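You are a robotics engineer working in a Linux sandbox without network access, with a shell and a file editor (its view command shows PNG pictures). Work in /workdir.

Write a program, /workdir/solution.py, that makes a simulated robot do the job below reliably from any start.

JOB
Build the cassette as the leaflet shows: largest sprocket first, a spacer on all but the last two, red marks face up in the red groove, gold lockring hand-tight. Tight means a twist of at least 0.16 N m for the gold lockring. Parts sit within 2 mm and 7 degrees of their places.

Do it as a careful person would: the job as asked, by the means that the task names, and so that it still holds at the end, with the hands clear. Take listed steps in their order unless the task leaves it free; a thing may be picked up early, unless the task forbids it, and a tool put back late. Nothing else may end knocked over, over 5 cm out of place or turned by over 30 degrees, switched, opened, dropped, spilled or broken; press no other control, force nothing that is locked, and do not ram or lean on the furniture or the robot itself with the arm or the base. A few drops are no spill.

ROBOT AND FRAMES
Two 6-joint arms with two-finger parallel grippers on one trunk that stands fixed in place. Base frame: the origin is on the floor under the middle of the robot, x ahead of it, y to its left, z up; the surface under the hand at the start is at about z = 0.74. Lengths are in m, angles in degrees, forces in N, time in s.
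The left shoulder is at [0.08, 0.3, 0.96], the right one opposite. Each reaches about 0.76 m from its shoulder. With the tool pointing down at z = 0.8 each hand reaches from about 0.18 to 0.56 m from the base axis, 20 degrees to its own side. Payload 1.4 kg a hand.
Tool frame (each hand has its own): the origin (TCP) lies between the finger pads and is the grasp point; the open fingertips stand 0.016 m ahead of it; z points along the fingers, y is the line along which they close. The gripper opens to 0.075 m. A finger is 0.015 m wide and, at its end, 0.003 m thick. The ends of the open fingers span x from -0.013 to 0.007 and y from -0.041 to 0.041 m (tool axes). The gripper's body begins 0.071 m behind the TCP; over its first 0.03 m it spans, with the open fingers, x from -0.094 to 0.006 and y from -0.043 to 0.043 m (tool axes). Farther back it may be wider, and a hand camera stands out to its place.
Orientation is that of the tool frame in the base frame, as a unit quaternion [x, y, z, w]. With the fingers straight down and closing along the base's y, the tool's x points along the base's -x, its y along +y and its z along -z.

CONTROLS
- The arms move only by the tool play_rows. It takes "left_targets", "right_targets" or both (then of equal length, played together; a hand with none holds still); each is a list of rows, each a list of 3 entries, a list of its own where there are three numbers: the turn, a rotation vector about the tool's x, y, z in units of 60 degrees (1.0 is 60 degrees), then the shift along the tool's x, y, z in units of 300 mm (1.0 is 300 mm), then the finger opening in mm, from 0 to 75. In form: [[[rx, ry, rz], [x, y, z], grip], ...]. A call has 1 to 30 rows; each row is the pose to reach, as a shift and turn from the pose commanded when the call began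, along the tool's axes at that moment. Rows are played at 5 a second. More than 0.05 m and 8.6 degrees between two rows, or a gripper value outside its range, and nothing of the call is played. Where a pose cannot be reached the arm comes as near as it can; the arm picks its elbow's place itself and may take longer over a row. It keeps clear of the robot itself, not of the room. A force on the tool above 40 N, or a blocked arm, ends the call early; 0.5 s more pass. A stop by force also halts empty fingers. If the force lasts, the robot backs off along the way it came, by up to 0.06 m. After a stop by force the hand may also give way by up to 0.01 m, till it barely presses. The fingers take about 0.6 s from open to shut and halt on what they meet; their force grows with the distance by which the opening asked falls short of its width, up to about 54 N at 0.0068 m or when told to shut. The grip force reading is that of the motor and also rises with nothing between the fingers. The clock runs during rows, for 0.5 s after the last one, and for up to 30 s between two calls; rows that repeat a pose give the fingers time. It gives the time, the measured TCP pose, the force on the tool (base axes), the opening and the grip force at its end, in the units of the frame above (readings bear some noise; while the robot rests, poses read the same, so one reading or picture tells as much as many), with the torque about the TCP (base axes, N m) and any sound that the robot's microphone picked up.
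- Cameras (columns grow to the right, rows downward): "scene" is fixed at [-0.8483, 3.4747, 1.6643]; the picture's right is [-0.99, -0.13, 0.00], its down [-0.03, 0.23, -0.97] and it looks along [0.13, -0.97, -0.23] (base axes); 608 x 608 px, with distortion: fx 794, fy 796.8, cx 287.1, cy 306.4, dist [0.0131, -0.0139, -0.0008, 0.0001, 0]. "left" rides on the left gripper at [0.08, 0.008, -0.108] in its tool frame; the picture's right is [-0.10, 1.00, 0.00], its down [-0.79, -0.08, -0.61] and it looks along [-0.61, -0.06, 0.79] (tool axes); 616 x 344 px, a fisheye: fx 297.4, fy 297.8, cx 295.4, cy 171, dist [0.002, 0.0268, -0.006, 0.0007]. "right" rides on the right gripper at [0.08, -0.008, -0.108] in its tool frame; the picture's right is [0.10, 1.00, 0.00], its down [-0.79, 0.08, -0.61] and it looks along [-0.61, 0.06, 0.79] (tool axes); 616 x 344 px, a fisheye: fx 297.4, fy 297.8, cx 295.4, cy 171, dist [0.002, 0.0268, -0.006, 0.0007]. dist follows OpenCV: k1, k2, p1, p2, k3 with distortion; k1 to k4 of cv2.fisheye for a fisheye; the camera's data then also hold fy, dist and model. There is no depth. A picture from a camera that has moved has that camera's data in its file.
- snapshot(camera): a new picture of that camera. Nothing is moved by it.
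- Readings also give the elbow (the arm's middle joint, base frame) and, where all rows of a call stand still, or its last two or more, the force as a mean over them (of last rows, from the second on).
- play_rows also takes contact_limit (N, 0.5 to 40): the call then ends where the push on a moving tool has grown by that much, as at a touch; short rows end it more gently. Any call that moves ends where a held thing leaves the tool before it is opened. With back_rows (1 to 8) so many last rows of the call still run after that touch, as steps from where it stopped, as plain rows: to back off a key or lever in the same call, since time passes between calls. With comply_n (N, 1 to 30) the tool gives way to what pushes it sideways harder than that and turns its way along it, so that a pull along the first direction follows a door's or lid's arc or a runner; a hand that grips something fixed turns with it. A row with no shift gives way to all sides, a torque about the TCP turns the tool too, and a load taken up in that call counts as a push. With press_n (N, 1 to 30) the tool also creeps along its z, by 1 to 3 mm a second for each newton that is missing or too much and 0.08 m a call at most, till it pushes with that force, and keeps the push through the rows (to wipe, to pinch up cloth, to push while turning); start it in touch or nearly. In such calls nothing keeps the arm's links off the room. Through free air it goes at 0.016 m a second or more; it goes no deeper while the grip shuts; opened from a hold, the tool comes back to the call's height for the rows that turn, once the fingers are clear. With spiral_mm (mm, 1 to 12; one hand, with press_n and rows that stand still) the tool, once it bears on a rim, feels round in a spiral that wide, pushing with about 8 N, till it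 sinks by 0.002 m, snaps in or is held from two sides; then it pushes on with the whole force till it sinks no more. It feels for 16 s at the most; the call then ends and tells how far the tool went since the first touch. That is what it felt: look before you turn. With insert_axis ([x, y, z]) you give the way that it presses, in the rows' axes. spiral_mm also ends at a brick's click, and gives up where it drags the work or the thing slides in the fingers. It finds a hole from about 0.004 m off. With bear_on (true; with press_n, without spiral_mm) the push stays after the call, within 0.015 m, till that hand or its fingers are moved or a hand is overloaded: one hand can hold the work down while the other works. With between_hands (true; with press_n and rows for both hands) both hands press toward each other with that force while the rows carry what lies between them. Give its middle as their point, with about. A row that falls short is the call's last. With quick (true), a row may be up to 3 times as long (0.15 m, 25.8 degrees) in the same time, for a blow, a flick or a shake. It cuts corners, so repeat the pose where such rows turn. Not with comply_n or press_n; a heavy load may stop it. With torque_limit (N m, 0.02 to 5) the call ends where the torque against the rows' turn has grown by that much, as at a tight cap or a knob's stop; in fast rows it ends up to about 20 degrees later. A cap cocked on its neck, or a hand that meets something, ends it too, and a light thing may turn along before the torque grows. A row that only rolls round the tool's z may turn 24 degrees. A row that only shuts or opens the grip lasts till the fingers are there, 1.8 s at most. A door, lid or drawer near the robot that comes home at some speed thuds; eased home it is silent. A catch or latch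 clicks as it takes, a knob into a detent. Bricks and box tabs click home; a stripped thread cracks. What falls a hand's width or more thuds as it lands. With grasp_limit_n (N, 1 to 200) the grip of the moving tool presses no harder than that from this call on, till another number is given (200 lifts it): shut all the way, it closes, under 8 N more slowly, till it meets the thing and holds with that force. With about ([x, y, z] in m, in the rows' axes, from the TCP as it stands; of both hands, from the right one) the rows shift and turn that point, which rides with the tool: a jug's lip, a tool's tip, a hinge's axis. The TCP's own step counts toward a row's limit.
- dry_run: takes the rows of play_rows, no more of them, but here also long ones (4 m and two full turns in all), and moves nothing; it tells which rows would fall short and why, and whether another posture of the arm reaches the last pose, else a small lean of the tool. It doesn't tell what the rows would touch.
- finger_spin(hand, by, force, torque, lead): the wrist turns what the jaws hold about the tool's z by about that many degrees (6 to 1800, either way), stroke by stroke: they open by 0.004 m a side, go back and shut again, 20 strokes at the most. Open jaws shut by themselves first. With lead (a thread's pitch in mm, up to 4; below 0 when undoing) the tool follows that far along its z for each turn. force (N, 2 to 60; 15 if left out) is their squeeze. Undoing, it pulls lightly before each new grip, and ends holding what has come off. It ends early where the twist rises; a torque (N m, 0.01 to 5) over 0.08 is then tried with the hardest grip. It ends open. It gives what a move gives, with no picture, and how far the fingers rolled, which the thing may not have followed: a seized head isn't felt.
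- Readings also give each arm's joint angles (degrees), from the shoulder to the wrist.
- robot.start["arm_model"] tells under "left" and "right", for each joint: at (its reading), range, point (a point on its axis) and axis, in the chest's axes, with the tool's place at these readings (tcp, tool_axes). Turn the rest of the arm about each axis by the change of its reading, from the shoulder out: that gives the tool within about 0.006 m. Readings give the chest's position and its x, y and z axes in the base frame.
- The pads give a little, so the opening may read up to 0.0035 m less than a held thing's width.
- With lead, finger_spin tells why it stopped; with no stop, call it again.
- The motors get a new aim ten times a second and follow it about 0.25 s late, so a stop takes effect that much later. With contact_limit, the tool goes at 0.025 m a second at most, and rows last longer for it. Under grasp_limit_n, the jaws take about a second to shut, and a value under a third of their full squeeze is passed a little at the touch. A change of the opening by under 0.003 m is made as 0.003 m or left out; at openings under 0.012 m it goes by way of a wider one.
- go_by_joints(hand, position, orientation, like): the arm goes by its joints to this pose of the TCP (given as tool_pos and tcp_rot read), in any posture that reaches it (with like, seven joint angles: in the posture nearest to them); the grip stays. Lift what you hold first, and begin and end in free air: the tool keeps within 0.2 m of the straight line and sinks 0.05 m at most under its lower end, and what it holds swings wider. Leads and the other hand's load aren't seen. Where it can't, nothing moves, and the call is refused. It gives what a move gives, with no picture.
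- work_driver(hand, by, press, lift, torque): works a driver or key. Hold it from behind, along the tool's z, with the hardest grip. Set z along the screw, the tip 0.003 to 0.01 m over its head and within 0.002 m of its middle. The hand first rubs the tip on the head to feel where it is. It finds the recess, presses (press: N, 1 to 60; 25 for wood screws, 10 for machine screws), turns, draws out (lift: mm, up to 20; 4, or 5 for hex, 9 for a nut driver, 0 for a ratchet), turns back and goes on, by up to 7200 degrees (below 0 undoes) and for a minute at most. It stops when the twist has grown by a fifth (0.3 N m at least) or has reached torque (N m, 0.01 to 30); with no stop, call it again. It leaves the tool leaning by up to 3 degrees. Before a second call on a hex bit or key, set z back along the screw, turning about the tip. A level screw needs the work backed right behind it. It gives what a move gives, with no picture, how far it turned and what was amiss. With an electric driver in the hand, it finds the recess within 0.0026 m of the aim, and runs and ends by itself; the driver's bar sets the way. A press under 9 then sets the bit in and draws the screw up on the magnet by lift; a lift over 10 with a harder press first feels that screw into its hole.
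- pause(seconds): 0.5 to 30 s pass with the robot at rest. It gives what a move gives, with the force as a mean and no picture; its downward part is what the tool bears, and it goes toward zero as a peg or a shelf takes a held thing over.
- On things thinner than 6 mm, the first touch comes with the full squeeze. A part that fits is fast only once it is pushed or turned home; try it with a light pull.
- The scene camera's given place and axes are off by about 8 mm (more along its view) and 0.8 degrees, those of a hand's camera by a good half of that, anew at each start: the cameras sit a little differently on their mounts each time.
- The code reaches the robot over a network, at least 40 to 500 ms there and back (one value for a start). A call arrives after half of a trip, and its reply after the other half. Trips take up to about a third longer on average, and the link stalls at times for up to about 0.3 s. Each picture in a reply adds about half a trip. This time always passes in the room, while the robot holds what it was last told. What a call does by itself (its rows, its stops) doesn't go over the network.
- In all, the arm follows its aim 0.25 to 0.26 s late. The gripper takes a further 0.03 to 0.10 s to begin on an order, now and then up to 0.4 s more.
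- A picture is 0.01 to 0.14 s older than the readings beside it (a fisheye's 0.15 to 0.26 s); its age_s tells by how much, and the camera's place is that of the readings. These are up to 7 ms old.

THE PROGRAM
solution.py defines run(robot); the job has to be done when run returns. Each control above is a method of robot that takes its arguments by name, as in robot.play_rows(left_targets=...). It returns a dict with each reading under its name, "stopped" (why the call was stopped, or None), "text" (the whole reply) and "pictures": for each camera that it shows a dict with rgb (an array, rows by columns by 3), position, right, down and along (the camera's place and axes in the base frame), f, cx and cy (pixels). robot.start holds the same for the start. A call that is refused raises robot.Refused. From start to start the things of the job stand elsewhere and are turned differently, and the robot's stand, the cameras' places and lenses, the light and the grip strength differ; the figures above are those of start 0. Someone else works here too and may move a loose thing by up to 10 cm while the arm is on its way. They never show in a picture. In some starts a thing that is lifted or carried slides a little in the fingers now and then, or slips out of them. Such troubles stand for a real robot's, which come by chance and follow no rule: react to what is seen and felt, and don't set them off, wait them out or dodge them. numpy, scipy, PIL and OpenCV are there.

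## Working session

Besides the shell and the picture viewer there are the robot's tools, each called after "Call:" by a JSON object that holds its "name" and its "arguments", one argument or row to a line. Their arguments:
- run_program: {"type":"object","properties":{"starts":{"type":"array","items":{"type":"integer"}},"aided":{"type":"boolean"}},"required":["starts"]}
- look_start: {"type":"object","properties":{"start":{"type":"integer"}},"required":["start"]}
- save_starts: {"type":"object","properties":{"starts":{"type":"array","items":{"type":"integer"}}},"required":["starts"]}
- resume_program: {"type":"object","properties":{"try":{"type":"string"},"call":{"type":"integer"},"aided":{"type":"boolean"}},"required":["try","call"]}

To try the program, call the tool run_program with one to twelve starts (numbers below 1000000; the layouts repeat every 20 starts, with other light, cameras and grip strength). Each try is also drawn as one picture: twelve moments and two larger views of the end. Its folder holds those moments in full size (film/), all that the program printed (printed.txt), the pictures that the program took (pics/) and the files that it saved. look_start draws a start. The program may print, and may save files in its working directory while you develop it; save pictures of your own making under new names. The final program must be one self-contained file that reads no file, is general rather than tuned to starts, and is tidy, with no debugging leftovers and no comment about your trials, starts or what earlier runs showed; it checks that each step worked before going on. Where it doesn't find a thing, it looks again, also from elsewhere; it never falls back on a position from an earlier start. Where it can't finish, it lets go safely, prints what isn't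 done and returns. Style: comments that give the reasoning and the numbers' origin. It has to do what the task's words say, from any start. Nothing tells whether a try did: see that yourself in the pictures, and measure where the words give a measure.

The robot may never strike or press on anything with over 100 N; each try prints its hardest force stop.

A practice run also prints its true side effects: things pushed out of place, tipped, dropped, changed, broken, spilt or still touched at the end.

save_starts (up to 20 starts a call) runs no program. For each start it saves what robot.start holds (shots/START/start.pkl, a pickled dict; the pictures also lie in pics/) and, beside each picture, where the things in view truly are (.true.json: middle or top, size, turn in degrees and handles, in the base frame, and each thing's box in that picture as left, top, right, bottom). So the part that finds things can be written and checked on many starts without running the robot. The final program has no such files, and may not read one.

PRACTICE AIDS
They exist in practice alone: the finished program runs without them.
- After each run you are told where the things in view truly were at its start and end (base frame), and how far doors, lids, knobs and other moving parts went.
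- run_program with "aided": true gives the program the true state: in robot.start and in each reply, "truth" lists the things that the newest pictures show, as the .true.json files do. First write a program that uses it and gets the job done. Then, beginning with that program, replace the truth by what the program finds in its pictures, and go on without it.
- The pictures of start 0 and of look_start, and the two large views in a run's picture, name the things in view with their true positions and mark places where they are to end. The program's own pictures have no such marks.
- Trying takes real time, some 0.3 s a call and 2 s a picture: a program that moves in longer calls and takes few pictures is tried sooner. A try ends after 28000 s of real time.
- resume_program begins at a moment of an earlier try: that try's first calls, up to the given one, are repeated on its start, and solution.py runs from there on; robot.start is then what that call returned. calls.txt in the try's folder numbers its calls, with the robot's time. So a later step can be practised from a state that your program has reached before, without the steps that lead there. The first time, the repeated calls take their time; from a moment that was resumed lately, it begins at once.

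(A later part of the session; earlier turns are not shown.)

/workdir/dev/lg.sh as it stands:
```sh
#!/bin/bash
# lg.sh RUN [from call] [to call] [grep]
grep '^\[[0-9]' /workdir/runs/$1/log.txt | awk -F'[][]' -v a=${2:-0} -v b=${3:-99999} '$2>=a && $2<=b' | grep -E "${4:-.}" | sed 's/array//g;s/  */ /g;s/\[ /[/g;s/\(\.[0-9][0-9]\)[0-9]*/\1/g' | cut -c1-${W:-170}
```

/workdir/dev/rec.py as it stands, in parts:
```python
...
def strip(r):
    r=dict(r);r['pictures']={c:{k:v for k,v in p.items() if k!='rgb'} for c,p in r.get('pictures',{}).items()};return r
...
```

View /workdir/view/a.png

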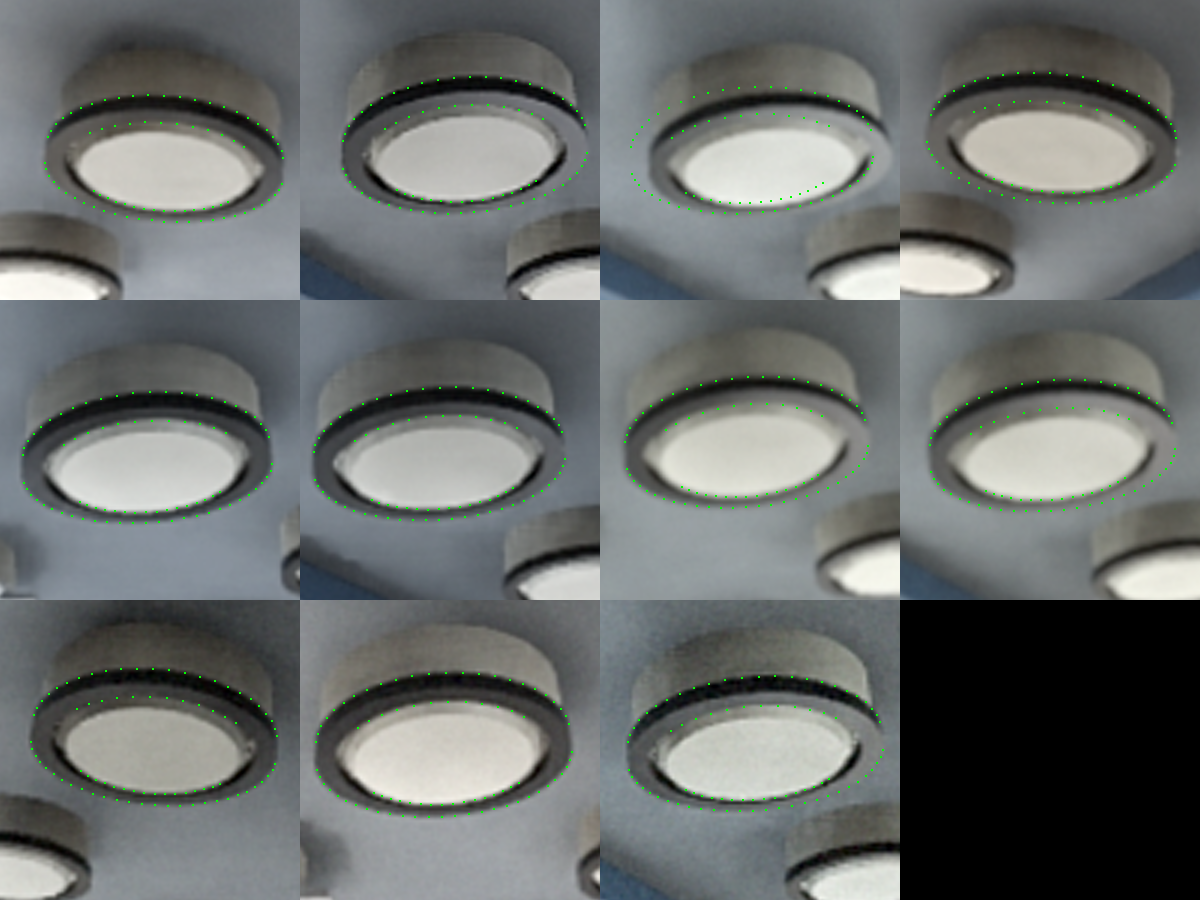

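```bash
cd /workdir; W=175 dev/lg.sh 032_start100 575 935 | grep -v "route\|at pick\|stroke True\|regrip 3[5-8]\|spotted\|scan" | tail -75
```

```text
[627] see_hub [-1.17 1.68 0.73 -0.4 0.73 0.11] 0.45 0.88 3.8
[630] held [0.91 -6.97 3.49 -2.13 1.73 -0.05] 0.35 kin [1.21 -6.23 1.84 -1.74 0.95 0.03] [1.8 1. 0.9]
[633] held [-3.49 -5.84 -3.33 1.55 1.83 0.02] 0.69 kin [-2.81 -2.38 0.48 0.99 2.7 0.01] [2.4 0.8 1.3]
[633] height [-0.48 -3.34 -3.76]
[634] raised [1.74 0.19 25.79] [-2.2 -0.8 -0.1]
[636] held [-1.57 -4.87 3.38 0.15 3.4 -0.19] 0.65 kin [-0.92 -4.06 1.07 0.71 2.98 -0.06] [0.1 -0.4 -0.3]
[639] held [-0.61 -1.38 -2.28 -0.27 0.72 0.21] 0.58 kin [-1.24 1.34 0.76 -1.57 1.76 0.02] [2.4 1.6 1.2]
[639] height [0.86 -2.44 -3.03]
[641] TROUBLE the right hand can't reach [511. 28. 934.] ('TRUE', [507.0, 19.0, 925.0], -21.0, 5)
[642] STATE t642
[643] watch [9.52 43.77 77.06 12.9 35.8 108.15] 29 191
[645] see_hub [-0.99 1.62 0.64 -0.78 -0.09 0.02] 0.5 0.81 3.5
[648] held [-1.13 -0.4 2.46 -1.45 2.76 -0.03] 0.65 kin [0.8 0.37 0.78 -1.13 2. -0.03] [-0.3 -0.3 -0.7]
[649] STOPPED stopped in row 22 (right hand): the held thing left the tool; the commanded pose is now the measured one time: 1700.2
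[650] held [4.48 5.3 1.29 2.19 -1.15 0. ] 0.44 kin [-0.68 3.05 -0.69 1.21 0.11 0.03] [-1.8 -1.8 2.5]
[650] height [5.42 2.44 1.94]
[652] raised [2.77 0.43 24.26] [-1.1 -0.5 -0.3]
[654] held [-0.86 -0.54 7.76 0.37 0.34 -0.12] 0.52 kin [-0.93 -0.01 -0.1 0.57 0.31 -0. ] [0.8 -0.1 1. ]
[657] held [0.25 -0.4 1.14 2.38 -0.64 0.48] 0.54 kin [-0.98 1.51 -0.6 0.97 0.99 0.04] [0.2 1.3 2.6]
[657] height [1.56 -1.62 1.73]
[659] TROUBLE the right hand can't reach [510. 28. 933.] ('TRUE', [515.0, 18.0, 931.0], -26.0, 42)
[660] STATE t660
[661] watch [8.97 55.6 60.25 41.45 33.26 106.11] 37 173
[663] see_hub [-1.45 1.66 -0.38 0.21 0.83 0.23] 0.42 0.81 4.9
[666] held [1.79 -6.25 4.48 -1.43 0.49 0.06] 0.55 kin [3.29 -4.68 1.12 -1.26 -0.22 0.03] [0.7 0.2 -0.6]
[669] held [5.28 -1.17 2.09 3.65 -2.93 -0.29] 0.39 kin [1.55 2.16 -1.12 2.56 -0.71 0.05] [1. 1.7 1.8]
[669] height [4.16 -3.09 3.21]
[670] raised [0.56 0.39 22.52] [-1. -0.7 -0.4]
[672] held [3.64 5.26 1.26 -0.24 1.2 -0.32] 0.42 kin [3.02 6.85 -7.18 0.02 1.01 -0. ] [-1.5 -0.4 -0.1]
[675] held [3.1 0.79 -4.04 1.86 -1.96 0.64] 0.39 kin [0.21 0.01 0.04 0.7 -0.09 0.01] [2.1 1.4 0.7]
[675] height [3.28 1.03 -4.07]
[676] raised [0.29 1.61 20.07] [-0.9 -0.5 -0.4]
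[678] held [0.38 -3.33 4.24 0.49 1.04 -0.03] 0.36 kin [1.26 -3.22 -0.42 0.88 0.83 -0.02] [0. 0. 0.8]
[681] held [1.7 0.25 -4.32 2.25 -1.15 -2.7 ] 0.44 kin [-0.87 2.69 -0.91 1.05 0.28 0.02] [1.1 0.8 1.4]
[681] height [2.85 -2.2 -3.38]
[682] raised [0.54 -0.47 20.65] [-1.2 -1. 0.3]
[684] held [-1.9 0.68 3.21 -0.55 1.52 0.13] 0.33 kin [-1.18 1.16 -1.99 -0.47 1.36 0.01] [1.5 1. 0.5]
[687] held [-0.54 -4.96 -5.45 0.48 -1.01 2.83] 0.35 kin [0.05 0.05 -0.28 -0.27 -0.11 -0. ] [1.1 1.7 0.8]
[687] height [-0.4 -4.85 -5.17]
[688] raised [0.65 0.19 19.59] [-0.2 -0.9 -1. ]
[690] held [0.57 0.52 11.79 1.33 -0.51 0.03] 0.35 kin [0.76 -0.15 -0.23 0.86 -0.54 -0.02] [1.1 -0.3 -0.2]
[693] held [2.79 -1.41 -6.09 -0.05 -1.57 -3.99] 0.37 kin [-0.33 1.16 -0.31 -0.66 0.07 -0.01] [1.2 1.1 0.4]
[693] height [3.45 -2.45 -5.77]
[694] raised [0.67 0.31 17.83] [-1.5 0.8 -0.3]
[696] held [-1.58 -1.3 7.11 0.04 1.05 -0.17] 0.29 kin [-0.41 -0.9 -0.33 0.31 0.7 -0.01] [0.6 1.2 0.1]
[699] held [1.4 -2.7 -7.38 0.25 -1.19 4.52] 0.33 kin [-0.67 1.46 -1.23 -0.65 0.32 -0. ] [0.6 0.8 0.4]
[699] height [2.36 -3.96 -6.13]
[700] raised [0.22 0.57 17.62] [-1. -1.5 -1.6]
[700] TROUBLE the lockring doesn't go onto the hub ('TRUE', [509.0, 17.0, 931.0], -19.0, 38)
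[701] STATE t701
[710] close 0.82 1.0 [-0.01 -0.01 1. 459.64 -146.47 758.4 ] ('TRUE', [462.0, -151.0, 758.0], 4.0, 0)
[711] pick_up 81 47 13 right True True 1.0 39 True [0.71 -0. -0.71] 45
[713] approach 0.87 [1.7 0.71 3.19 -0.34 0.07 -0. ]
[717] taken 37.69 38.6 53.5 [0.09 0.67 -5.2 -0.01 0.1 -0.26]
[719] watch [11.06 49.04 57.69 39.01 49.62 107.55] 23 194
[721] see_hub [-0.09 2.59 1.33 -0.63 0.04 0.16] 0.49 0.88 2.5
[724] held [2.67 -2.09 3. -1.08 1.75 -0.19] 0.56 kin [2.66 -2.1 0.03 -0.79 1.34 -0.02] [2.5 0.7 -0.2]
[727] held [0.63 -0.27 -0.13 3.14 -1.82 -0.49] 0.71 kin [-2.59 0.95 -1.2 1.61 -1.08 0. ] [3.6 2.2 1.1]
[727] height [3.38 -0.93 1.07]
[732] pulled [-0.17 0.4 1.4 -0.03 0.93 -0.26] [0.9 -1.1 -4.9]
[738] touch [1.61 1.63 1.2 0.7 -1.12 0.32] 108 [2.1 0.9 3. ] [-3.36 -3.37 -6.46 -0.88 1.54 -0.78]
[898] STOPPED stopped in row 3 (right hand): the held thing left the tool; the commanded pose is now the measured one time: 2473.9
[898] stroke False 94 0.0 [-0.01 -0.04 0.03] [0. 0. 0. 0. 0. 0.]
[904] touch [4.47 4.64 3.53 1.57 -1.86 0.06] 2037 [1. 0.9 2.4] [-3.01 -4.34 -8.64 -1.27 1.4 -0.26]
[910] twist [-0.05 0.26 0.52] [2.7 -0.5 2.3] 0.6 38.0
[912] tight True 2037
[913] STATE done15
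[917] holds 13.89 54.1 [-2.49 0.36 -1.45 -0.05 0.6 0.18]
[922] holds 13.89 53.9 [-0.77 -1.03 -0.55 -0.12 0.27 0.49]
[924] shift 16 [(np.float64(3.5), [3.4, 0.0, -0.0, -0.1, 2.6, 0.5], ([-7. , 0. , 0.8])), (np.float64(3.5), [3.3, -1.1, -0.2, -0.3, 2.2, -0.0], ([-8.2, 1. , -0.4]))]
[926] shift 19 [(np.float64(5.5), [4.4, 0.3, 0.1, -0.1, 2.7, 0.5], ([-9.7, 0.3, -2.3])), (np.float64(5.5), [4.1, -1.0, -0.4, -0.4, 2.7, -0.0], ([-8.7, 0.1, -0.3]))]
[928] shift 20 [(np.float64(7.5), [5.3, 0.5, 0.1, -0.1, 2.9, 0.6], ([-10.9, 0.7, -1.5])), (np.float64(7.5), [17.7, -1.1, -0.1, -0.5, 0.3, 0.1], ([-9.9, 0.4, -3.7]))]
[930] shift 21 [(np.float64(9.5), [25.2, 1.6, 0.9, 0.1, -0.5, 0.3], ([-7.1, 0.8, -5.6])), (np.float64(7.6), [21.0, -0.1, -0.0, -0.3, -0.1, -0.4], ([-6.9, 0.6, -3. ]))]
[932] shift 37 [(np.float64(8.0), [26.7, 1.8, 0.2, 0.1, 1.7, 0.2], ([-10. , -0.2, -2.6])), (np.float64(7.2), [24.3, -0.2, -0.7, -0.4, 1.9, -0.4], ([-9.7, 0.5, -1.4]))]
[934] shift 40 [(np.float64(10.0), [43.7, 2.5, 0.9, 0.4, -0.5, -0.1], ([-6.2, 0.6, -6.1])), (np.float64(9.2), [38.5, -0.1, -0.1, -0.3, 0.3, -0.7], ([-8.2, 1.8, -3.4]))]
```

```bash
cd /workdir; W=175 dev/lg.sh 032_start100 565 627 | grep -v "route\|at pick\|stroke True\|regrip 3[5-8]\|spotted\|scan" | tail -32; cat dev/fits.py; python dev/fits.py 60 4 032_start100 "[n for n in (585,588,591,594,597,600,603,606,630,633,636,639,724,727)]" 
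```

```text
[581] lifted 38.0 53.8 18.22 [0.4 -0.1 -0.9]
[583] firm 38.0 54.1
[584] watch [14.68 40.6 71.81 82.78 41.61 112.11] 17 174
[586] see_hub [-1.47 1.92 3.12 -0.71 -0.12 0.22] 0.42 0.97 0.9
[590] held [-2.8 3.78 3.44 2.14 2.19 -0.06] 0.49 kin [-2.41 4.04 -5.92 2.36 1.79 -0.04] [-0.1 0.2 -0.3]
[593] held [3.02 -3.59 -5.19 2.47 -0.54 0.37] 0.58 kin [0.57 0.78 -0.42 1.32 0.48 0.03] [2.2 0.6 1.6]
[593] height [2.66 -4.13 -4.77]
[594] raised [0.21 -1.03 17.53] [-1.3 -1.1 -0.3]
[596] held [-1.25 -0.5 1.37 1.23 0.56 -0.13] 0.62 kin [0.28 0.13 -0.04 1.5 -0.22 -0.01] [1.4 0.8 0.5]
[599] held [0.59 -6.59 -4.79 3.2 1.44 -0.1 ] 0.58 kin [-0.12 0.08 -0.27 2.98 1.82 0.01] [0.2 0.6 -0.6]
[599] height [0.79 -6.64 -4.52]
[600] raised [1.66 0.39 26.27] [-1.2 -0.5 -0.3]
[602] held [-0.46 -0.53 1.77 2.34 2.25 0.04] 0.6 kin [0.04 -0.49 0.33 2.74 1.61 -0.06] [2.1 -0.5 0.8]
[605] held [0.16 -5.21 -4.54 3.46 0.13 -2.45] 0.52 kin [0.1 0.68 -0.66 3.1 0.54 0.03] [1.5 1. 0.4]
[605] height [0.16 -5.83 -3.89]
[606] raised [2.06 -0.71 26.9 ] [-1.5 0.2 -1.4]
[608] held [-2.09 -1.46 -3.1 1.64 2.23 -0.08] 0.57 kin [0.41 -0.76 -0.23 2.39 1.15 -0.07] [1.1 1.6 0.3]
[611] held [-0.81 -5.62 -4.28 1.16 1.61 2.87] 0.58 kin [-0.07 0.06 -0.17 0.59 1.82 -0. ] [1.4 1.3 1.7]
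[611] height [-0.7 -5.58 -4.1 ]
[612] raised [2.32 2.23 29.18] [-1.8 -0.6 -0.2]
[614] held [-1.32 -1.55 2.47 1.67 3.36 -0.19] 0.61 kin [0.5 -0.3 0.41 2.05 2.49 -0.07] [0.5 -0.3 -0.1]
[617] held [1.19 -4.95 -2.53 -0.54 -0.11 -4.01] 0.62 kin [-0.12 -0.54 0.5 -1.21 0.72 -0.02] [1.5 0. 0.7]
[617] height [1.48 -4.26 -3.03]
[618] raised [1.86 -0.01 25.24] [-2.1 -0.3 -1.3]
[620] held [-0.69 -2.21 -0.07 -0.77 1.71 -0.16] 0.56 kin [0.49 -0.94 0.14 -0.28 1.22 -0.02] [2. 1.6 -0.9]
[623] held [-0.79 -4.64 -2.9 0.48 -0.32 4.41] 0.64 kin [-0.09 -0.29 0.1 -0.57 0.37 -0.01] [1. 0.2 0.4]
[623] height [-0.55 -4.13 -2.99]
[624] raised [0.73 2.32 27.44] [-1.9 -1.6 -1.4]
[624] TROUBLE the lockring doesn't go onto the hub ('TRUE', [507.0, 11.0, 927.0], -41.0, 11)
[624] STATE t624
[625] watch [9.71 49.09 60.33 46.73 41.94 97.67] 26 188
[627] see_hub [-1.17 1.68 0.73 -0.4 0.73 0.11] 0.45 0.88 3.8
"""fits.py run calls(py expr) [half] [cols] : overlays of noted fits"""
import sys;sys.path.insert(0,'/workdir/dev')
from dbg import *;import rec
ims=[];A=sys.argv[1:];half=int(A.pop(0));cols=int(A.pop(0));sc=max(2,round(230/half))
while A:
    D=rec.load(A.pop(0));F={n['pic']:n for n in D['notes'] if n['kind']=='fit'}
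    for n in eval(A.pop(0)):
        p=noted(D,n)
        if n in F:W=F[n]['where'];im=over(p,F[n]['outline'],W,sc)
        else:W=p.tool@pose((0,0,20));im=over(p,np.zeros((0,10)),W,sc)
        im=crop(p,im,W[:3,3],half,sc).copy();cv2.putText(im,str(n),(5,15),0,.6,(255,255,0),1);ims.append(im)
show(ims,cols)Traceback (most recent call last):
  File "/workdir/dev/fits.py", line 8, in <module>
    p=noted(D,n)
  File "/workdir/dev/dbg.py", line 39, in noted
    N=[x for x in D['notes'] if x['kind']=='look' and x['n']==n][0];d=rec.reply(D,n)['pictures'][N['h']];p=Picture.__new__(Picture)
      ~~~~~~~~~~~~~~~~~~~~~~~~~~~~~~~~~~~~~~~~~~~~~~~~~~~~~~~~~~^^^
IndexError: list index out of range
```

```bash
cd /workdir; python dev/fits.py 55 4 032_start100 "(590,593,630,633,636,639,724,727)"; for s in 91 92 93 94 95 96 97 101 102; do echo == $s; W=150 dev/lg.sh 032_start$s 0 9999 | awk '/STATE done14/{f=1} f' | grep -E "watch|held|height|TROUBLE|pulled|tight " | head -12; done
```

```text
== 91
[512] watch [18.75 47.77 48.37 77.22 53.53 108.54] 12 204
[517] held [-0.64 -4.82 11.3 -1.38 -0.51 0.13] 0.63 kin [-2.53 -6.34 2.5 -1.39 -0.38 -0.02] [0.1 -0.1 0.5]
[520] held [-0.11 0.47 1.52 1.87 -0.42 0.6 ] 0.78 kin [-1.26 2.28 -1.09 0.19 0.05 0. ] [1.7 1. 3. ]
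[520] height [1.26 -1.46 2.6 ]
[525] pulled [0.2 0.61 0.93 0.1 1.58 -0.19] [0.1 -2. -5.2]
[532] STOPPED stopped in row 4 (right hand): the held thing left the tool; the commanded pose is now the measured one time: 1301.0
[532] TROUBLE the right hand was stopped: stopped in row 4 (right hand): the held thing left the tool; the commanded pose is now the measured one
[610] STOPPED stopped in row 28 (right hand): the held thing left the tool; the commanded pose is now the measured one time: 1527.4
[634] tight False 1093
[667] STOPPED stopped in row 20 (right hand): the held thing left the tool; the commanded pose is now the measured one time: 1671.9
[689] tight False 1532
[711] STOPPED stopped in row 6 (right hand): the held thing left the tool; the commanded pose is now the measured one time: 1781.1
== 92
[440] watch [18.23 45.16 59.06 82.81 49.71 111.71] 17 183
[445] held [3.74 0.13 4.67 -0.01 -1.27 0.06] 0.69 kin [2.27 -0.8 -0.28 -0.03 -1.02 -0. ] [0.4 0. -0.2]
[448] held [0.42 -0.66 -2.92 1.94 -0.6 0.19] 0.82 kin [-1.01 1.53 -1.76 1.21 0.02 0.02] [2.3 2.6 2.1]
[448] height [1.55 -2.04 -1.17]
[453] pulled [0.08 0.17 0.9 -0.13 1.18 -0.37] [-0.4 -2. -4.7]
[607] tight True 1938
== 93
[646] watch [21.06 41.92 61.43 83.92 42.69 112.59] 14 194
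[651] held [-0.72 1.24 0.7 2.85 0.77 -0.02] 0.73 kin [-0.91 1.96 -3.57 3.18 0.57 -0.03] [0.9 0.1 -0.2]
[654] held [0.28 -0.51 -3.56 0.65 0.26 -0.02] 0.86 kin [-1.28 2.26 -1.03 -0.49 0.31 -0. ] [2.1 2.1 1.5]
[654] height [1.46 -2.63 -2.59]
[659] pulled [-0.1 -0.52 1.4 -0.13 1.17 -0.52] [0.2 -1.5 -7.3]
[807] tight True 1904
== 94
[448] watch [17.73 48.89 46.6 77.87 53.04 108.63] 12 200
[453] held [3.2 -1.34 8.96 1.78 0.13 0. ] 0.66 kin [1.05 -0.98 -2.03 1.99 0. -0.02] [-1. -0.7 -0.3]
[456] held [2.46 -1.12 -0.8 0.77 -3.11 0.59] 0.7 kin [-1.15 1.3 0.58 -0.59 -1.59 -0.07] [0.9 0.8 2.5]
[456] height [3.94 -2.14 -1.35]
[459] held [1.04 -1.23 4.36 -0.56 -0.34 0.1 ] 0.72 kin [0.53 -0.91 -0.37 -0.41 -0.78 -0. ] [-0.2 0.6 0.3]
[462] held [0. -0.31 -2.75 3.4 -1.81 0.19] 0.7 kin [-1.2 2.59 -2.42 2.62 -0.92 -0.01] [0.4 1.5 0.3]
[462] height [1.36 -2.7 -0.28]
[467] pulled [-0.63 -0.34 11.77 -0.18 0.17 0.16] [0.4 -0.3 0.1]
[467] TROUBLE the lockring hasn't caught the thread ('TRUE', [501.0, -30.0, 926.0], -22.0, 6)
[469] watch [15.82 49.73 55.1 34.68 47.22 105.42] 17 194
[474] held [0.44 -0.88 2.71 0.38 0.94 -0.28] 0.63 kin [0.33 -0.65 -0.73 0.5 0.68 -0.01] [0.1 -0.3 0.6]
[477] held [0.03 -0.57 -2.9 1.22 -0.37 0.12] 0.7 kin [-1.61 1.99 -0.2 0.31 0.24 0.01] [2.4 1.9 0.4]
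== 95
[423] watch [19.47 45.02 60.36 84.93 41.85 115. ] 15 188
[428] held [2.6 0.03 3.87 1.59 0.73 0.1 ] 0.79 kin [1.49 -1.75 -0.99 1.41 0.81 0. ] [1.4 -0.4 0.1]
[431] held [0.03 0.08 -1.05 -0.32 -2.13 -0.26] 0.81 kin [-1.6 1.35 0.31 -1.1 -2.02 -0.02] [2.7 3.3 2.9]
[431] height [1.67 -1.09 -1.36]
[436] pulled [-0.03 -0.44 1.77 0.23 1.21 -0.83] [-0.1 -1.4 -7. ]
[479] STOPPED stopped in row 8 (right hand): the held thing left the tool; the commanded pose is now the measured one time: 1261.8
[502] tight False 640
[538] STOPPED stopped in row 8 (right hand): the held thing left the tool; the commanded pose is now the measured one time: 1420.3
[562] tight False 1152
[618] STOPPED stopped in row 6 (right hand): the held thing left the tool; the commanded pose is now the measured one time: 1643.0
[636] tight True 1918
== 96
[428] watch [18.32 44.98 58.53 84.25 44.78 115. ] 15 191
[440] watch [17.62 50.54 47.22 82.76 46.76 110.4 ] 13 198
[446] held [3.45 -6.37 2.53 1.57 -0.12 -0.12] 0.62 kin [3.24 -6.43 0.37 1.72 -0.61 -0.05] [1.8 0.5 0.6]
[449] held [-0.16 -0.18 -0.61 2.65 -0.17 0.59] 0.56 kin [-0.87 0.79 -1.45 1.3 0.44 0.01] [2.4 2.6 0.5]
[449] height [0.81 -0.68 0.87]
[454] pulled [-0.52 0.21 1.29 -0.19 1.35 -0.6 ] [-1.1 -2.4 -5.8]
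[504] STOPPED stopped in row 5 (right hand): the held thing left the tool; the commanded pose is now the measured one time: 1267.2
[538] tight False 665
[631] STOPPED stopped in row 7 (right hand): the held thing left the tool; the commanded pose is now the measured one time: 1606.5
[654] tight False 1867
[668] STOPPED stopped in row 12 (right hand): the held thing left the tool; the commanded pose is now the measured one time: 1679.8
[685] tight True 1902
== 97
[492] watch [15.66 50.76 47.24 77.97 47.48 114.17] 17 196
[497] held [0.99 -0.3 3.8 0.51 1.75 0.05] 0.69 kin [0.79 -0.38 -1.16 0.53 1.61 -0. ] [0.6 0.3 0.4]
[500] held [0.18 -0.53 -2.44 2.44 1.02 -0.61] 0.73 kin [-1.11 1.85 -1.33 1.21 1.3 0.03] [3.5 2.5 0.2]
[500] height [1.34 -2.13 -1.09]
[505] pulled [0.22 -0.1 1.21 -0.17 1.59 -0.75] [-2.6 -3.5 -5.9]
[670] tight True 1949
== 101
[417] watch [12.69 37.92 68.83 85. 47.32 109.02] 17 191
[422] held [2.17 -1.41 6.75 1.19 -1.75 0.01] 0.65 kin [0.89 -1.84 -1.19 1.19 -1.49 0.03] [0.4 -0.1 0. ]
[425] held [0.01 -0.59 -2.35 3.61 -0.48 -1.08] 0.71 kin [-1.15 1.13 -1.84 1.99 -0.45 -0.01] [2.5 3.8 1.1]
[425] height [1.09 -1.46 -0.53]
[429] pulled [0.31 0. 0.76 -0.54 1.37 -0.5 ] [0.8 0.3 -5.4]
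[586] STOPPED stopped in row 24 (right hand): the held thing left the tool; the commanded pose is now the measured one time: 1545.5
[609] tight False 2056
[619] STOPPED stopped in row 12 (right hand): the held thing left the tool; the commanded pose is now the measured one time: 1612.4
[641] tight False 2095
[646] STOPPED stopped in row 12 (right hand): the held thing left the tool; the commanded pose is now the measured one time: 1667.2
[669] tight True 2136
== 102
[517] watch [18.42 48.67 54.49 85. 48.22 112.75] 19 183
[522] held [-0.76 -4.37 7.27 -0.79 -0.42 -0.08] 0.64 kin [-1.04 -5.08 0.74 -0.69 -0.73 0.01] [0.1 0. 0.2]
[525] held [-0.03 -0.38 -1.47 3.55 -0.94 0.41] 0.68 kin [-1.2 0.99 -1.71 1.98 -0.05 0.03] [0.9 1.8 1.4]
[525] height [1.37 -1.05 0.23]
[530] pulled [-0.08 -0.12 1.78 0.28 1.42 -0.31] [0.7 -1.7 -5.2]
[565] STOPPED stopped in row 20 (right hand): the held thing left the tool; the commanded pose is now the measured one time: 1576.8
[587] tight False 312
[619] TROUBLE the lockring's flange isn't in the fingers
[759] tight True 1899
```

View /workdir/view/a.png

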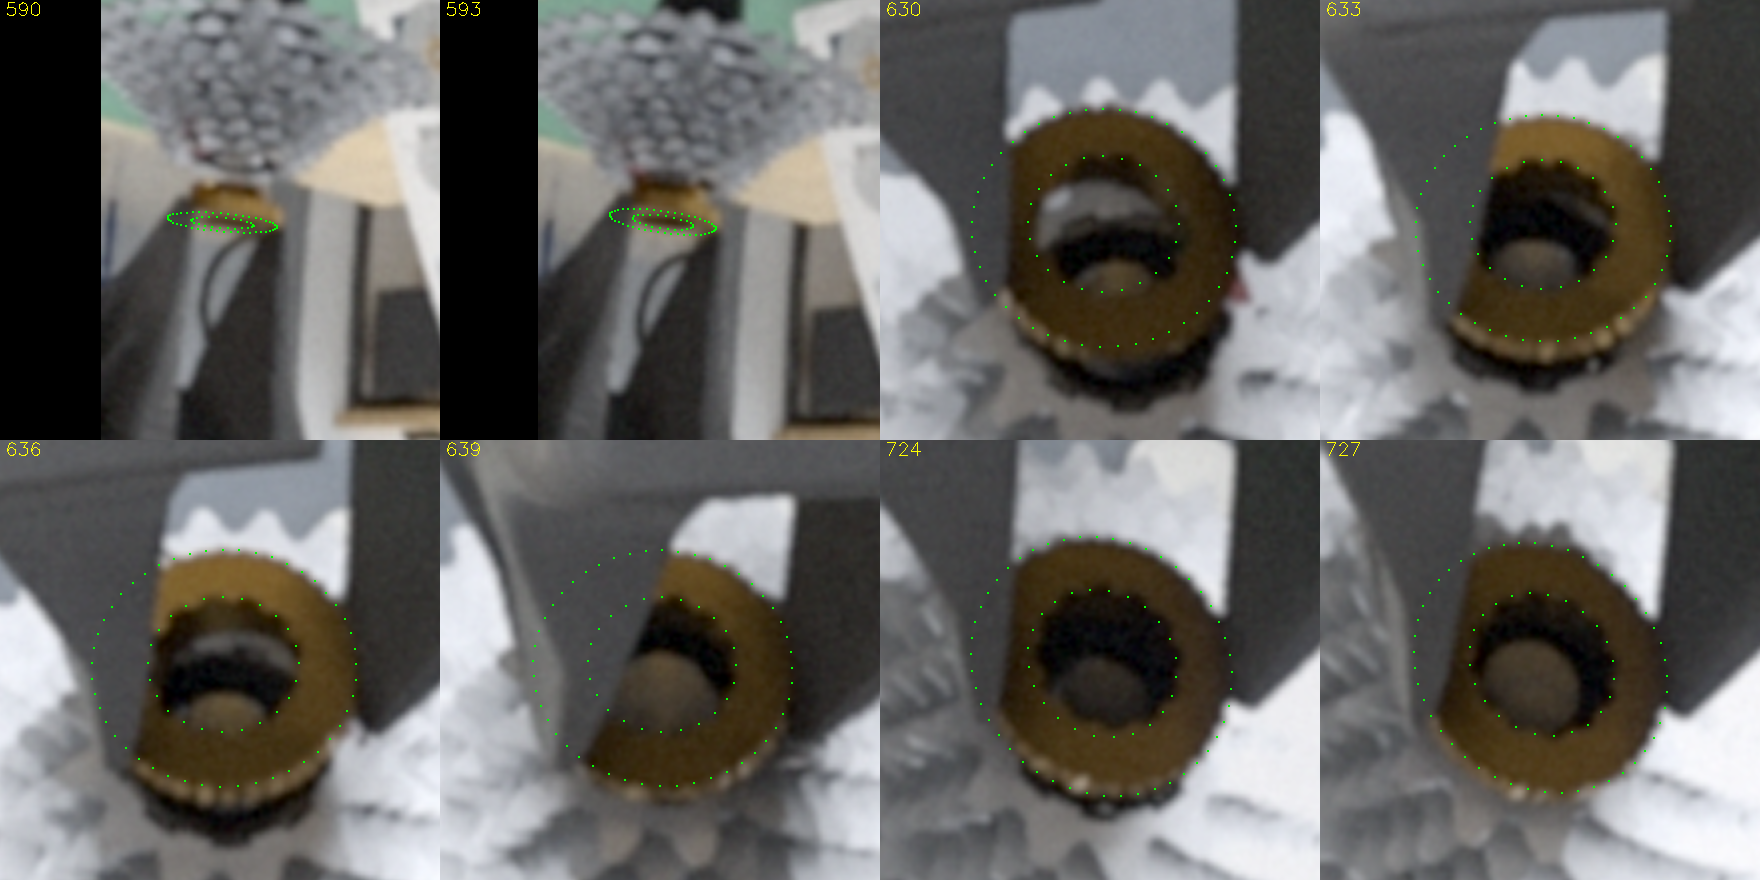

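```bash
cd /workdir; for s in 95 101 102; do echo == $s; W=120 dev/lg.sh 032_start$s 0 9999 | awk '/STATE done14/{f=1} f' | grep -E "regrip|touch|stroke|tight |TROUBLE" | python -c "
import sys,re
o=[]
for l in sys.stdin:
    n=re.findall(r'-?\d+\.?\d*',l)
    if 'regrip' in l:o.append(f'g{float(n[1]):.0f}/{float(n[4]):+.1f}')
    elif 'touch' in l:o.append(f'\nTOUCH{float(n[3]):+.1f}@{n[7]}')
    elif 'stroke' in l:o.append(('s' if 'True' in l else 'STOP')+n[1]+f'/{float(n[2]):.0f}')
    else:o.append(l.strip()[6:30])
print(' '.join(o))"; done
```

```text
== 95
s129/35 
TOUCH-1.1@129 g35/-0.7 s129/35 g36/+0.2 s129/35 g36/-0.7 s128/36 g36/+0.5 STOP126/0 
TOUCH-0.3@640 g36/-0.2 tight False 640 g36/+0.3 s128/36 g0/+3.7 g36/+0.4 s129/36 g36/-0.1 s129/36 g36/+0.2 STOP126/0 
TOUCH+0.5@1152 g35/-1.5 tight False 1152 g38/+0.1 s128/36 g0/+2.9 g36/+0.4 s128/36 g36/-0.1 s129/36 g38/-1.4 s128/38 g0/+4.9 g38/+0.7 s129/38 g36/-0.0 STOP123/0 
TOUCH+1.0@1918 g35/-0.0 tight True 1918
== 101
s103/35 
TOUCH-1.3@103 g37/-1.2 s104/35 g38/-0.2 s103/38 g35/-1.3 s104/35 g35/-1.4 s104/35 g35/+1.8 s104/35 g35/+2.3 s104/35 g38/+1.0 s103/38 g35/-0.4 s103/35 g36/-0.2 s104/35 g38/+0.4 s104/38 g35/-0.1 s104/35 g35/+1.3 s103/35 g36/+0.9 s104/35 g38/-1.3 s103/38 g35/+1.0 s103/35 g36/+0.5 s103/35 g38/-0.2 s104/35 g38/+1.2 s104/35 g38/-1.3 STOP88/0 
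TOUCH-0.1@2056 g38/-0.6 tight False 2056 g0/+3.9 g38/+0.7 STOP40/0 
TOUCH+1.1@2095 g38/-1.8 tight False 2095 g38/-1.4 STOP41/0 
TOUCH+0.0@2136 g38/+0.6 tight True 2136
== 102
s125/35 
TOUCH+0.1@125 g36/-1.0 s124/36 g0/+4.9 g0/+4.5 g38/-1.5 STOP63/0 
TOUCH+1.1@312 g35/+2.0 tight False 312 g0/+3.6 g0/+4.4 g0/+5.2 g0/+8.5 g0/+6.3 TROUBLE the lockring's f 
TOUCH-2.3@312 g38/+0.2 s123/38 g36/-0.7 s124/36 g36/-1.5 s124/36 g36/+0.6 s124/36 g36/+0.9 s124/36 g38/+0.0 s124/38 g36/-1.1 s124/36 g35/-2.1 s124/35 g36/-0.1 s124/36 g36/+0.3 s124/36 g38/+1.0 s124/38 g36/-0.1 s124/36 g36/-0.4 STOP101/35 
TOUCH+0.3@1899 g36/-1.2 tight True 1899
```

```bash
cd /workdir; cat solution.py; cat dev/rec.py; cat dev/hook.py; cat src/a_dev.py src/build.sh src/final.sh src/head.txt; cat dev/fake2.py | head -60
```

```text
import sys;sys.path.insert(0,'/workdir/dev')
from hook import *
def job(r):
    hook(r);sol.run(r)
def run(robot):rec.main(robot,job,7500)
"""Dev harness: records every call (pictures are in the try's pics folder)."""
import sys,pickle,os,threading,time,traceback,glob,json
import numpy as np,cv2
cv2.setNumThreads(0)
np.set_printoptions(suppress=True,linewidth=220,precision=2)
def watchdog(sec,rec=None):
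    def bark():
        print('WATCHDOG',flush=True)
        if rec:rec.save()
        os._exit(3)
    t=threading.Timer(sec,bark);t.daemon=True;t.start();return t
def strip(r):
    r=dict(r);r['pictures']={c:{k:v for k,v in p.items() if k!='rgb'} for c,p in r.get('pictures',{}).items()};return r
class Rec:
    def __init__(s,robot,base=0):
        s.robot=robot;s.start=robot.start;s.Refused=robot.Refused;s.log=[('start',{},strip(robot.start))];s.base=base;s.truth={};s.notes=[];s.out=open('log.txt','w');s.t0=time.time()
    def __getattr__(s,name):
        if name.startswith('__'):raise AttributeError(name)
        f=getattr(s.robot,name)
        def g(**kw):
            r=f(**kw);s.log.append((name,kw,strip(r)));s.last=r
            if 'truth' in r and name=='snapshot':s.truth={t['name']+('' if t['name']!='cassette spacer' else str(i)):t for i,t in enumerate(r['truth'])}
            for k in r:
                if not any(w in k for w in('joint','elbow','tool_pos','tcp_rot','opening','force','torque','chest','time','text','taken','truth','pictures','stopped','arm_model')):s.say('NEWKEY',k,str(r[k])[:150])
            if r.get('stopped'):s.say('STOPPED',r['stopped'],r['text'].split(chr(10))[0][:200])
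            return r
        return g
    @property
    def n(s):return s.base+len(s.log)-1
    def say(s,*a):print(f'[{s.n}]',*a,file=s.out,flush=True)
    def note(s,kind,**kw):s.notes.append(dict(kind=kind,n=s.n,**kw))
    def save(s):pickle.dump(dict(log=s.log,notes=s.notes,base=s.base),open('log.pkl','wb'))
def main(robot,fn,limit=900,base=0):
    rec=Rec(robot,base);w=watchdog(limit,rec)
    try:fn(rec)
    except Exception:
        rec.say(traceback.format_exc());print(traceback.format_exc()[-200:])
    finally:
        w.cancel();rec.save();print('calls',rec.n,'real',round(time.time()-rec.t0),'cpu',round(time.process_time()))
def load(run):
    d=glob.glob(f'/workdir/runs/{run}*')[0];D=pickle.load(open(d+'/log.pkl','rb'));D['dir']=d;return D
def reply(D,n):
    i=n-D['base'];r=dict(D['log'][i][2]);r['pictures']={c:dict(p) for c,p in r['pictures'].items()}
    if 'files' not in D:
        fs=sorted(glob.glob(D['dir']+'/pics/*.png'),key=lambda f:int(os.path.basename(f).split('_')[0]));sn=[k for k,e in enumerate(D['log']) if e[0]=='snapshot']
        D['files']=dict(zip(sn,fs[len(fs)-len(sn):]))
    for c,p in r['pictures'].items():
        p['rgb']=cv2.imread(D['files'][i] if i else f"{D['dir']}/pics/000_{c}.png")[...,::-1].copy()
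    return r
def freeze(r,obj,tag):
    """pickle obj (without the robot / picture pixels) into the notes"""
    import io
    class Pk(pickle.Pickler):
        def persistent_id(s,o):
            if o is r:return 'robot'
            if isinstance(o,np.ndarray) and o.size>100000:return 'big'
    b=io.BytesIO();Pk(b).dump(obj);r.note('state',tag=tag,data=b.getvalue());r.say('STATE',tag)
def thaw(r,run,tag):
    import io
    D=load(run);n=[n for n in D['notes'] if n['kind']=='state' and n['tag']==tag][-1]
    class Up(pickle.Unpickler):
        def persistent_load(s,p):return r if p=='robot' else None
    if hasattr(r,'base'):r.base=n['n']
    return Up(io.BytesIO(n['data'])).load()
import sys;sys.path.insert(0,'/workdir/dev')
import rec,sol
from sol import *
def hook(r):
    sol.DEV['r']=r;plain=sol.Arm.look
    def look(a):
        p=plain(a);p.n=r.n;r.note('look',h=a.side,tag=sys._getframe(1).f_code.co_name,q=a.joints.copy(),cmd=a.command.copy(),opening=a.opening,camera=p.camera.copy(),tool=p.tool.copy(),focal=p.focal);return p
    sol.Arm.look=look
    sol.DEV['freeze']=lambda obj,tag:rec.freeze(r,obj,tag)
DEV = {}  #D
def say(*a): DEV['r'].say(*a) if DEV else None  #D
def note(p, outline, where): DEV['r'].note('fit', outline=outline, where=where, pic=p.n) if DEV else None  #D
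def truth(name):  #D
    T = getattr(DEV.get('r'), '__dict__', {}).get('truth', {}); hub = T.get('hub stand')  #D
    S = sorted([t for k, t in T.items() if hub and t.get('centre', [0, 0, 0])[2] > .875 and 'leaf' not in k], key=lambda t: t['centre'][2])  #D
    return [(t['name'][:12], np.round(1000 * np.array(t['centre']) - [1000 * hub['centre'][0], 1000 * hub['centre'][1], 919]).tolist(), t.get('yaw'), t.get('tilt')) for t in S[-1:]]  #D
def lies(part):  #D
    W = {32: 'thirty-two', 28: 'twenty-eight', 24: 'twenty-four', 21: 'twenty-one', 18: 'eighteen', 16: 'sixteen', 14: 'fourteen', 12: 'twelve'}  #D
    t = getattr(DEV.get('r'), '__dict__', {}).get('truth', {}).get(W[part.teeth] + '-tooth sprocket' if part.teeth else 'gold ' + part.name)  #D
    return t and ('TRUE', np.round(1000 * np.array(t['centre'])).tolist(), t.get('yaw'), t.get('tilt'))  #D
def state(bench, part, tag=None): DEV['freeze']((bench, part), tag or f"t{DEV['r'].n}") if DEV else None  #D
#!/bin/bash
cd /workdir/src; cat [a-z]_*.py > /workdir/dev/sol.py
#!/bin/bash
# builds the self-contained file from dev/sol.py
cd /workdir/src; ./build.sh; (cat head.txt; grep -v '#D$' /workdir/dev/sol.py) > /workdir/dev/final.py
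"""Build a bicycle cassette on its hub with two soft-jointed arms and their hand cameras.

1. Survey: both cameras picture the parts board from many postures. One adjustment gives
   the places of the hub, the pegs and the racks, and the errors of the arms' readings.
2. If the racks are out of reach, both hands draw the loose board nearer.
3. Each part is looked at, picked, and brought over the hub. The free hand's camera measures
   it there, checks that it has entered, and checks that it lies on the stack.
4. The lockring is screwed down stroke by stroke and tightened by the torque reading.
5. The board is pushed back and the hands withdraw.

A part that slips is searched for, picked up, and passed between the hands till the grip serves again.
"""
"""Fake robot with stubbed vision for offline checks of solution.py: fake2.py LAYOUT"""
import sys,os;sys.path[:0]=['/workdir','/workdir/dev']
from fake import *;import sol,solution
from dbg import LAY,RACK
if hasattr(solution,'Bench') and solution.Bench is not sol.Bench:sol=solution
L=sys.argv[1] if len(sys.argv)>1 else 'C';H=np.r_[LAY[L],0.];B=[]
def init(s,A,P):
    s.hub=pose(H+(0,0,919));s.marks={t:np.array([x,y,z+20.7-919]) for t,(x,y,z) in RACK.items()};s.lockring=np.array([-145,-42,768-919.]);s.triangle=np.array([-40,0,-151.])
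    s.pegs=[np.array([x,y,-153.5]) for x,y in[(x,y) for x in(-155,-80,-5) for y in(122,-122)]+[(-145,42)]];B.append(s)
sol.Board.__init__=init;sol.Board.refind=lambda s,p:True;sol.Board.see_hub=lambda s,p:s.hub
sol.matched=lambda p,o,g,s:(1-abs(g[2,3]-767)/100,g);sol.find_mount=lambda *a:1;sol.find=lambda p,o,g,*a,**k:(g,1.);sol.fit=lambda v,g,*a,**k:(g,1.)
sol.along_ring=lambda p,w,r,image=None:200. if r<12 or r>20 else 20.
M12=[18.4];S=[0];TOP=[0]
sg=sol.Arm.try_slide
def sg2(a,*g,**k):
    if len(g)==12:M12[0]=-18.4
    if sys._getframe(2).f_code.co_name=='set_on' and k.get('speed')==5:return True
    r=sg(a,*g,**k)
    if 'torque_limit' in k:S[0]+=1;return S[0]<16
    return r
sol.Arm.try_slide=sg2
se=sol.seated;sol.seated=lambda *a:(se(*a),True)[1]
sol.Picture.red_spots=lambda p:[(p.project(placed(B[0].hub,m)),np.zeros(3)) for m in list(B[0].marks.values())+[B[0].pegs[-1]+(M12[0],0,1.5)]]
F=Fake(13);rep=F.rep;W=dict(left=1.4,right=1.4)
def rep2():
    r=rep()
    for h in F.g:
        g=F.g[h];T=F.cmd[h]
        if g>1:W[h]=None
        elif W[h] is None:W[h]=(1.4 if T[2,3]>790 else 13) if abs(T[1,3]-H[1])>160 else 36
        r[h+'_opening']=((g+3 if 30<g<40 else g) if g>1 else W[h])/1000;r[h+'_finger_force']=30*(r[h+'_opening']*1000>g+.5)
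        r[h+'_ft_torque']=[0,0,.5*(S[0]>15)]
    return r
F.rep=rep2
os.chdir('/tmp');solution.run(F)
```

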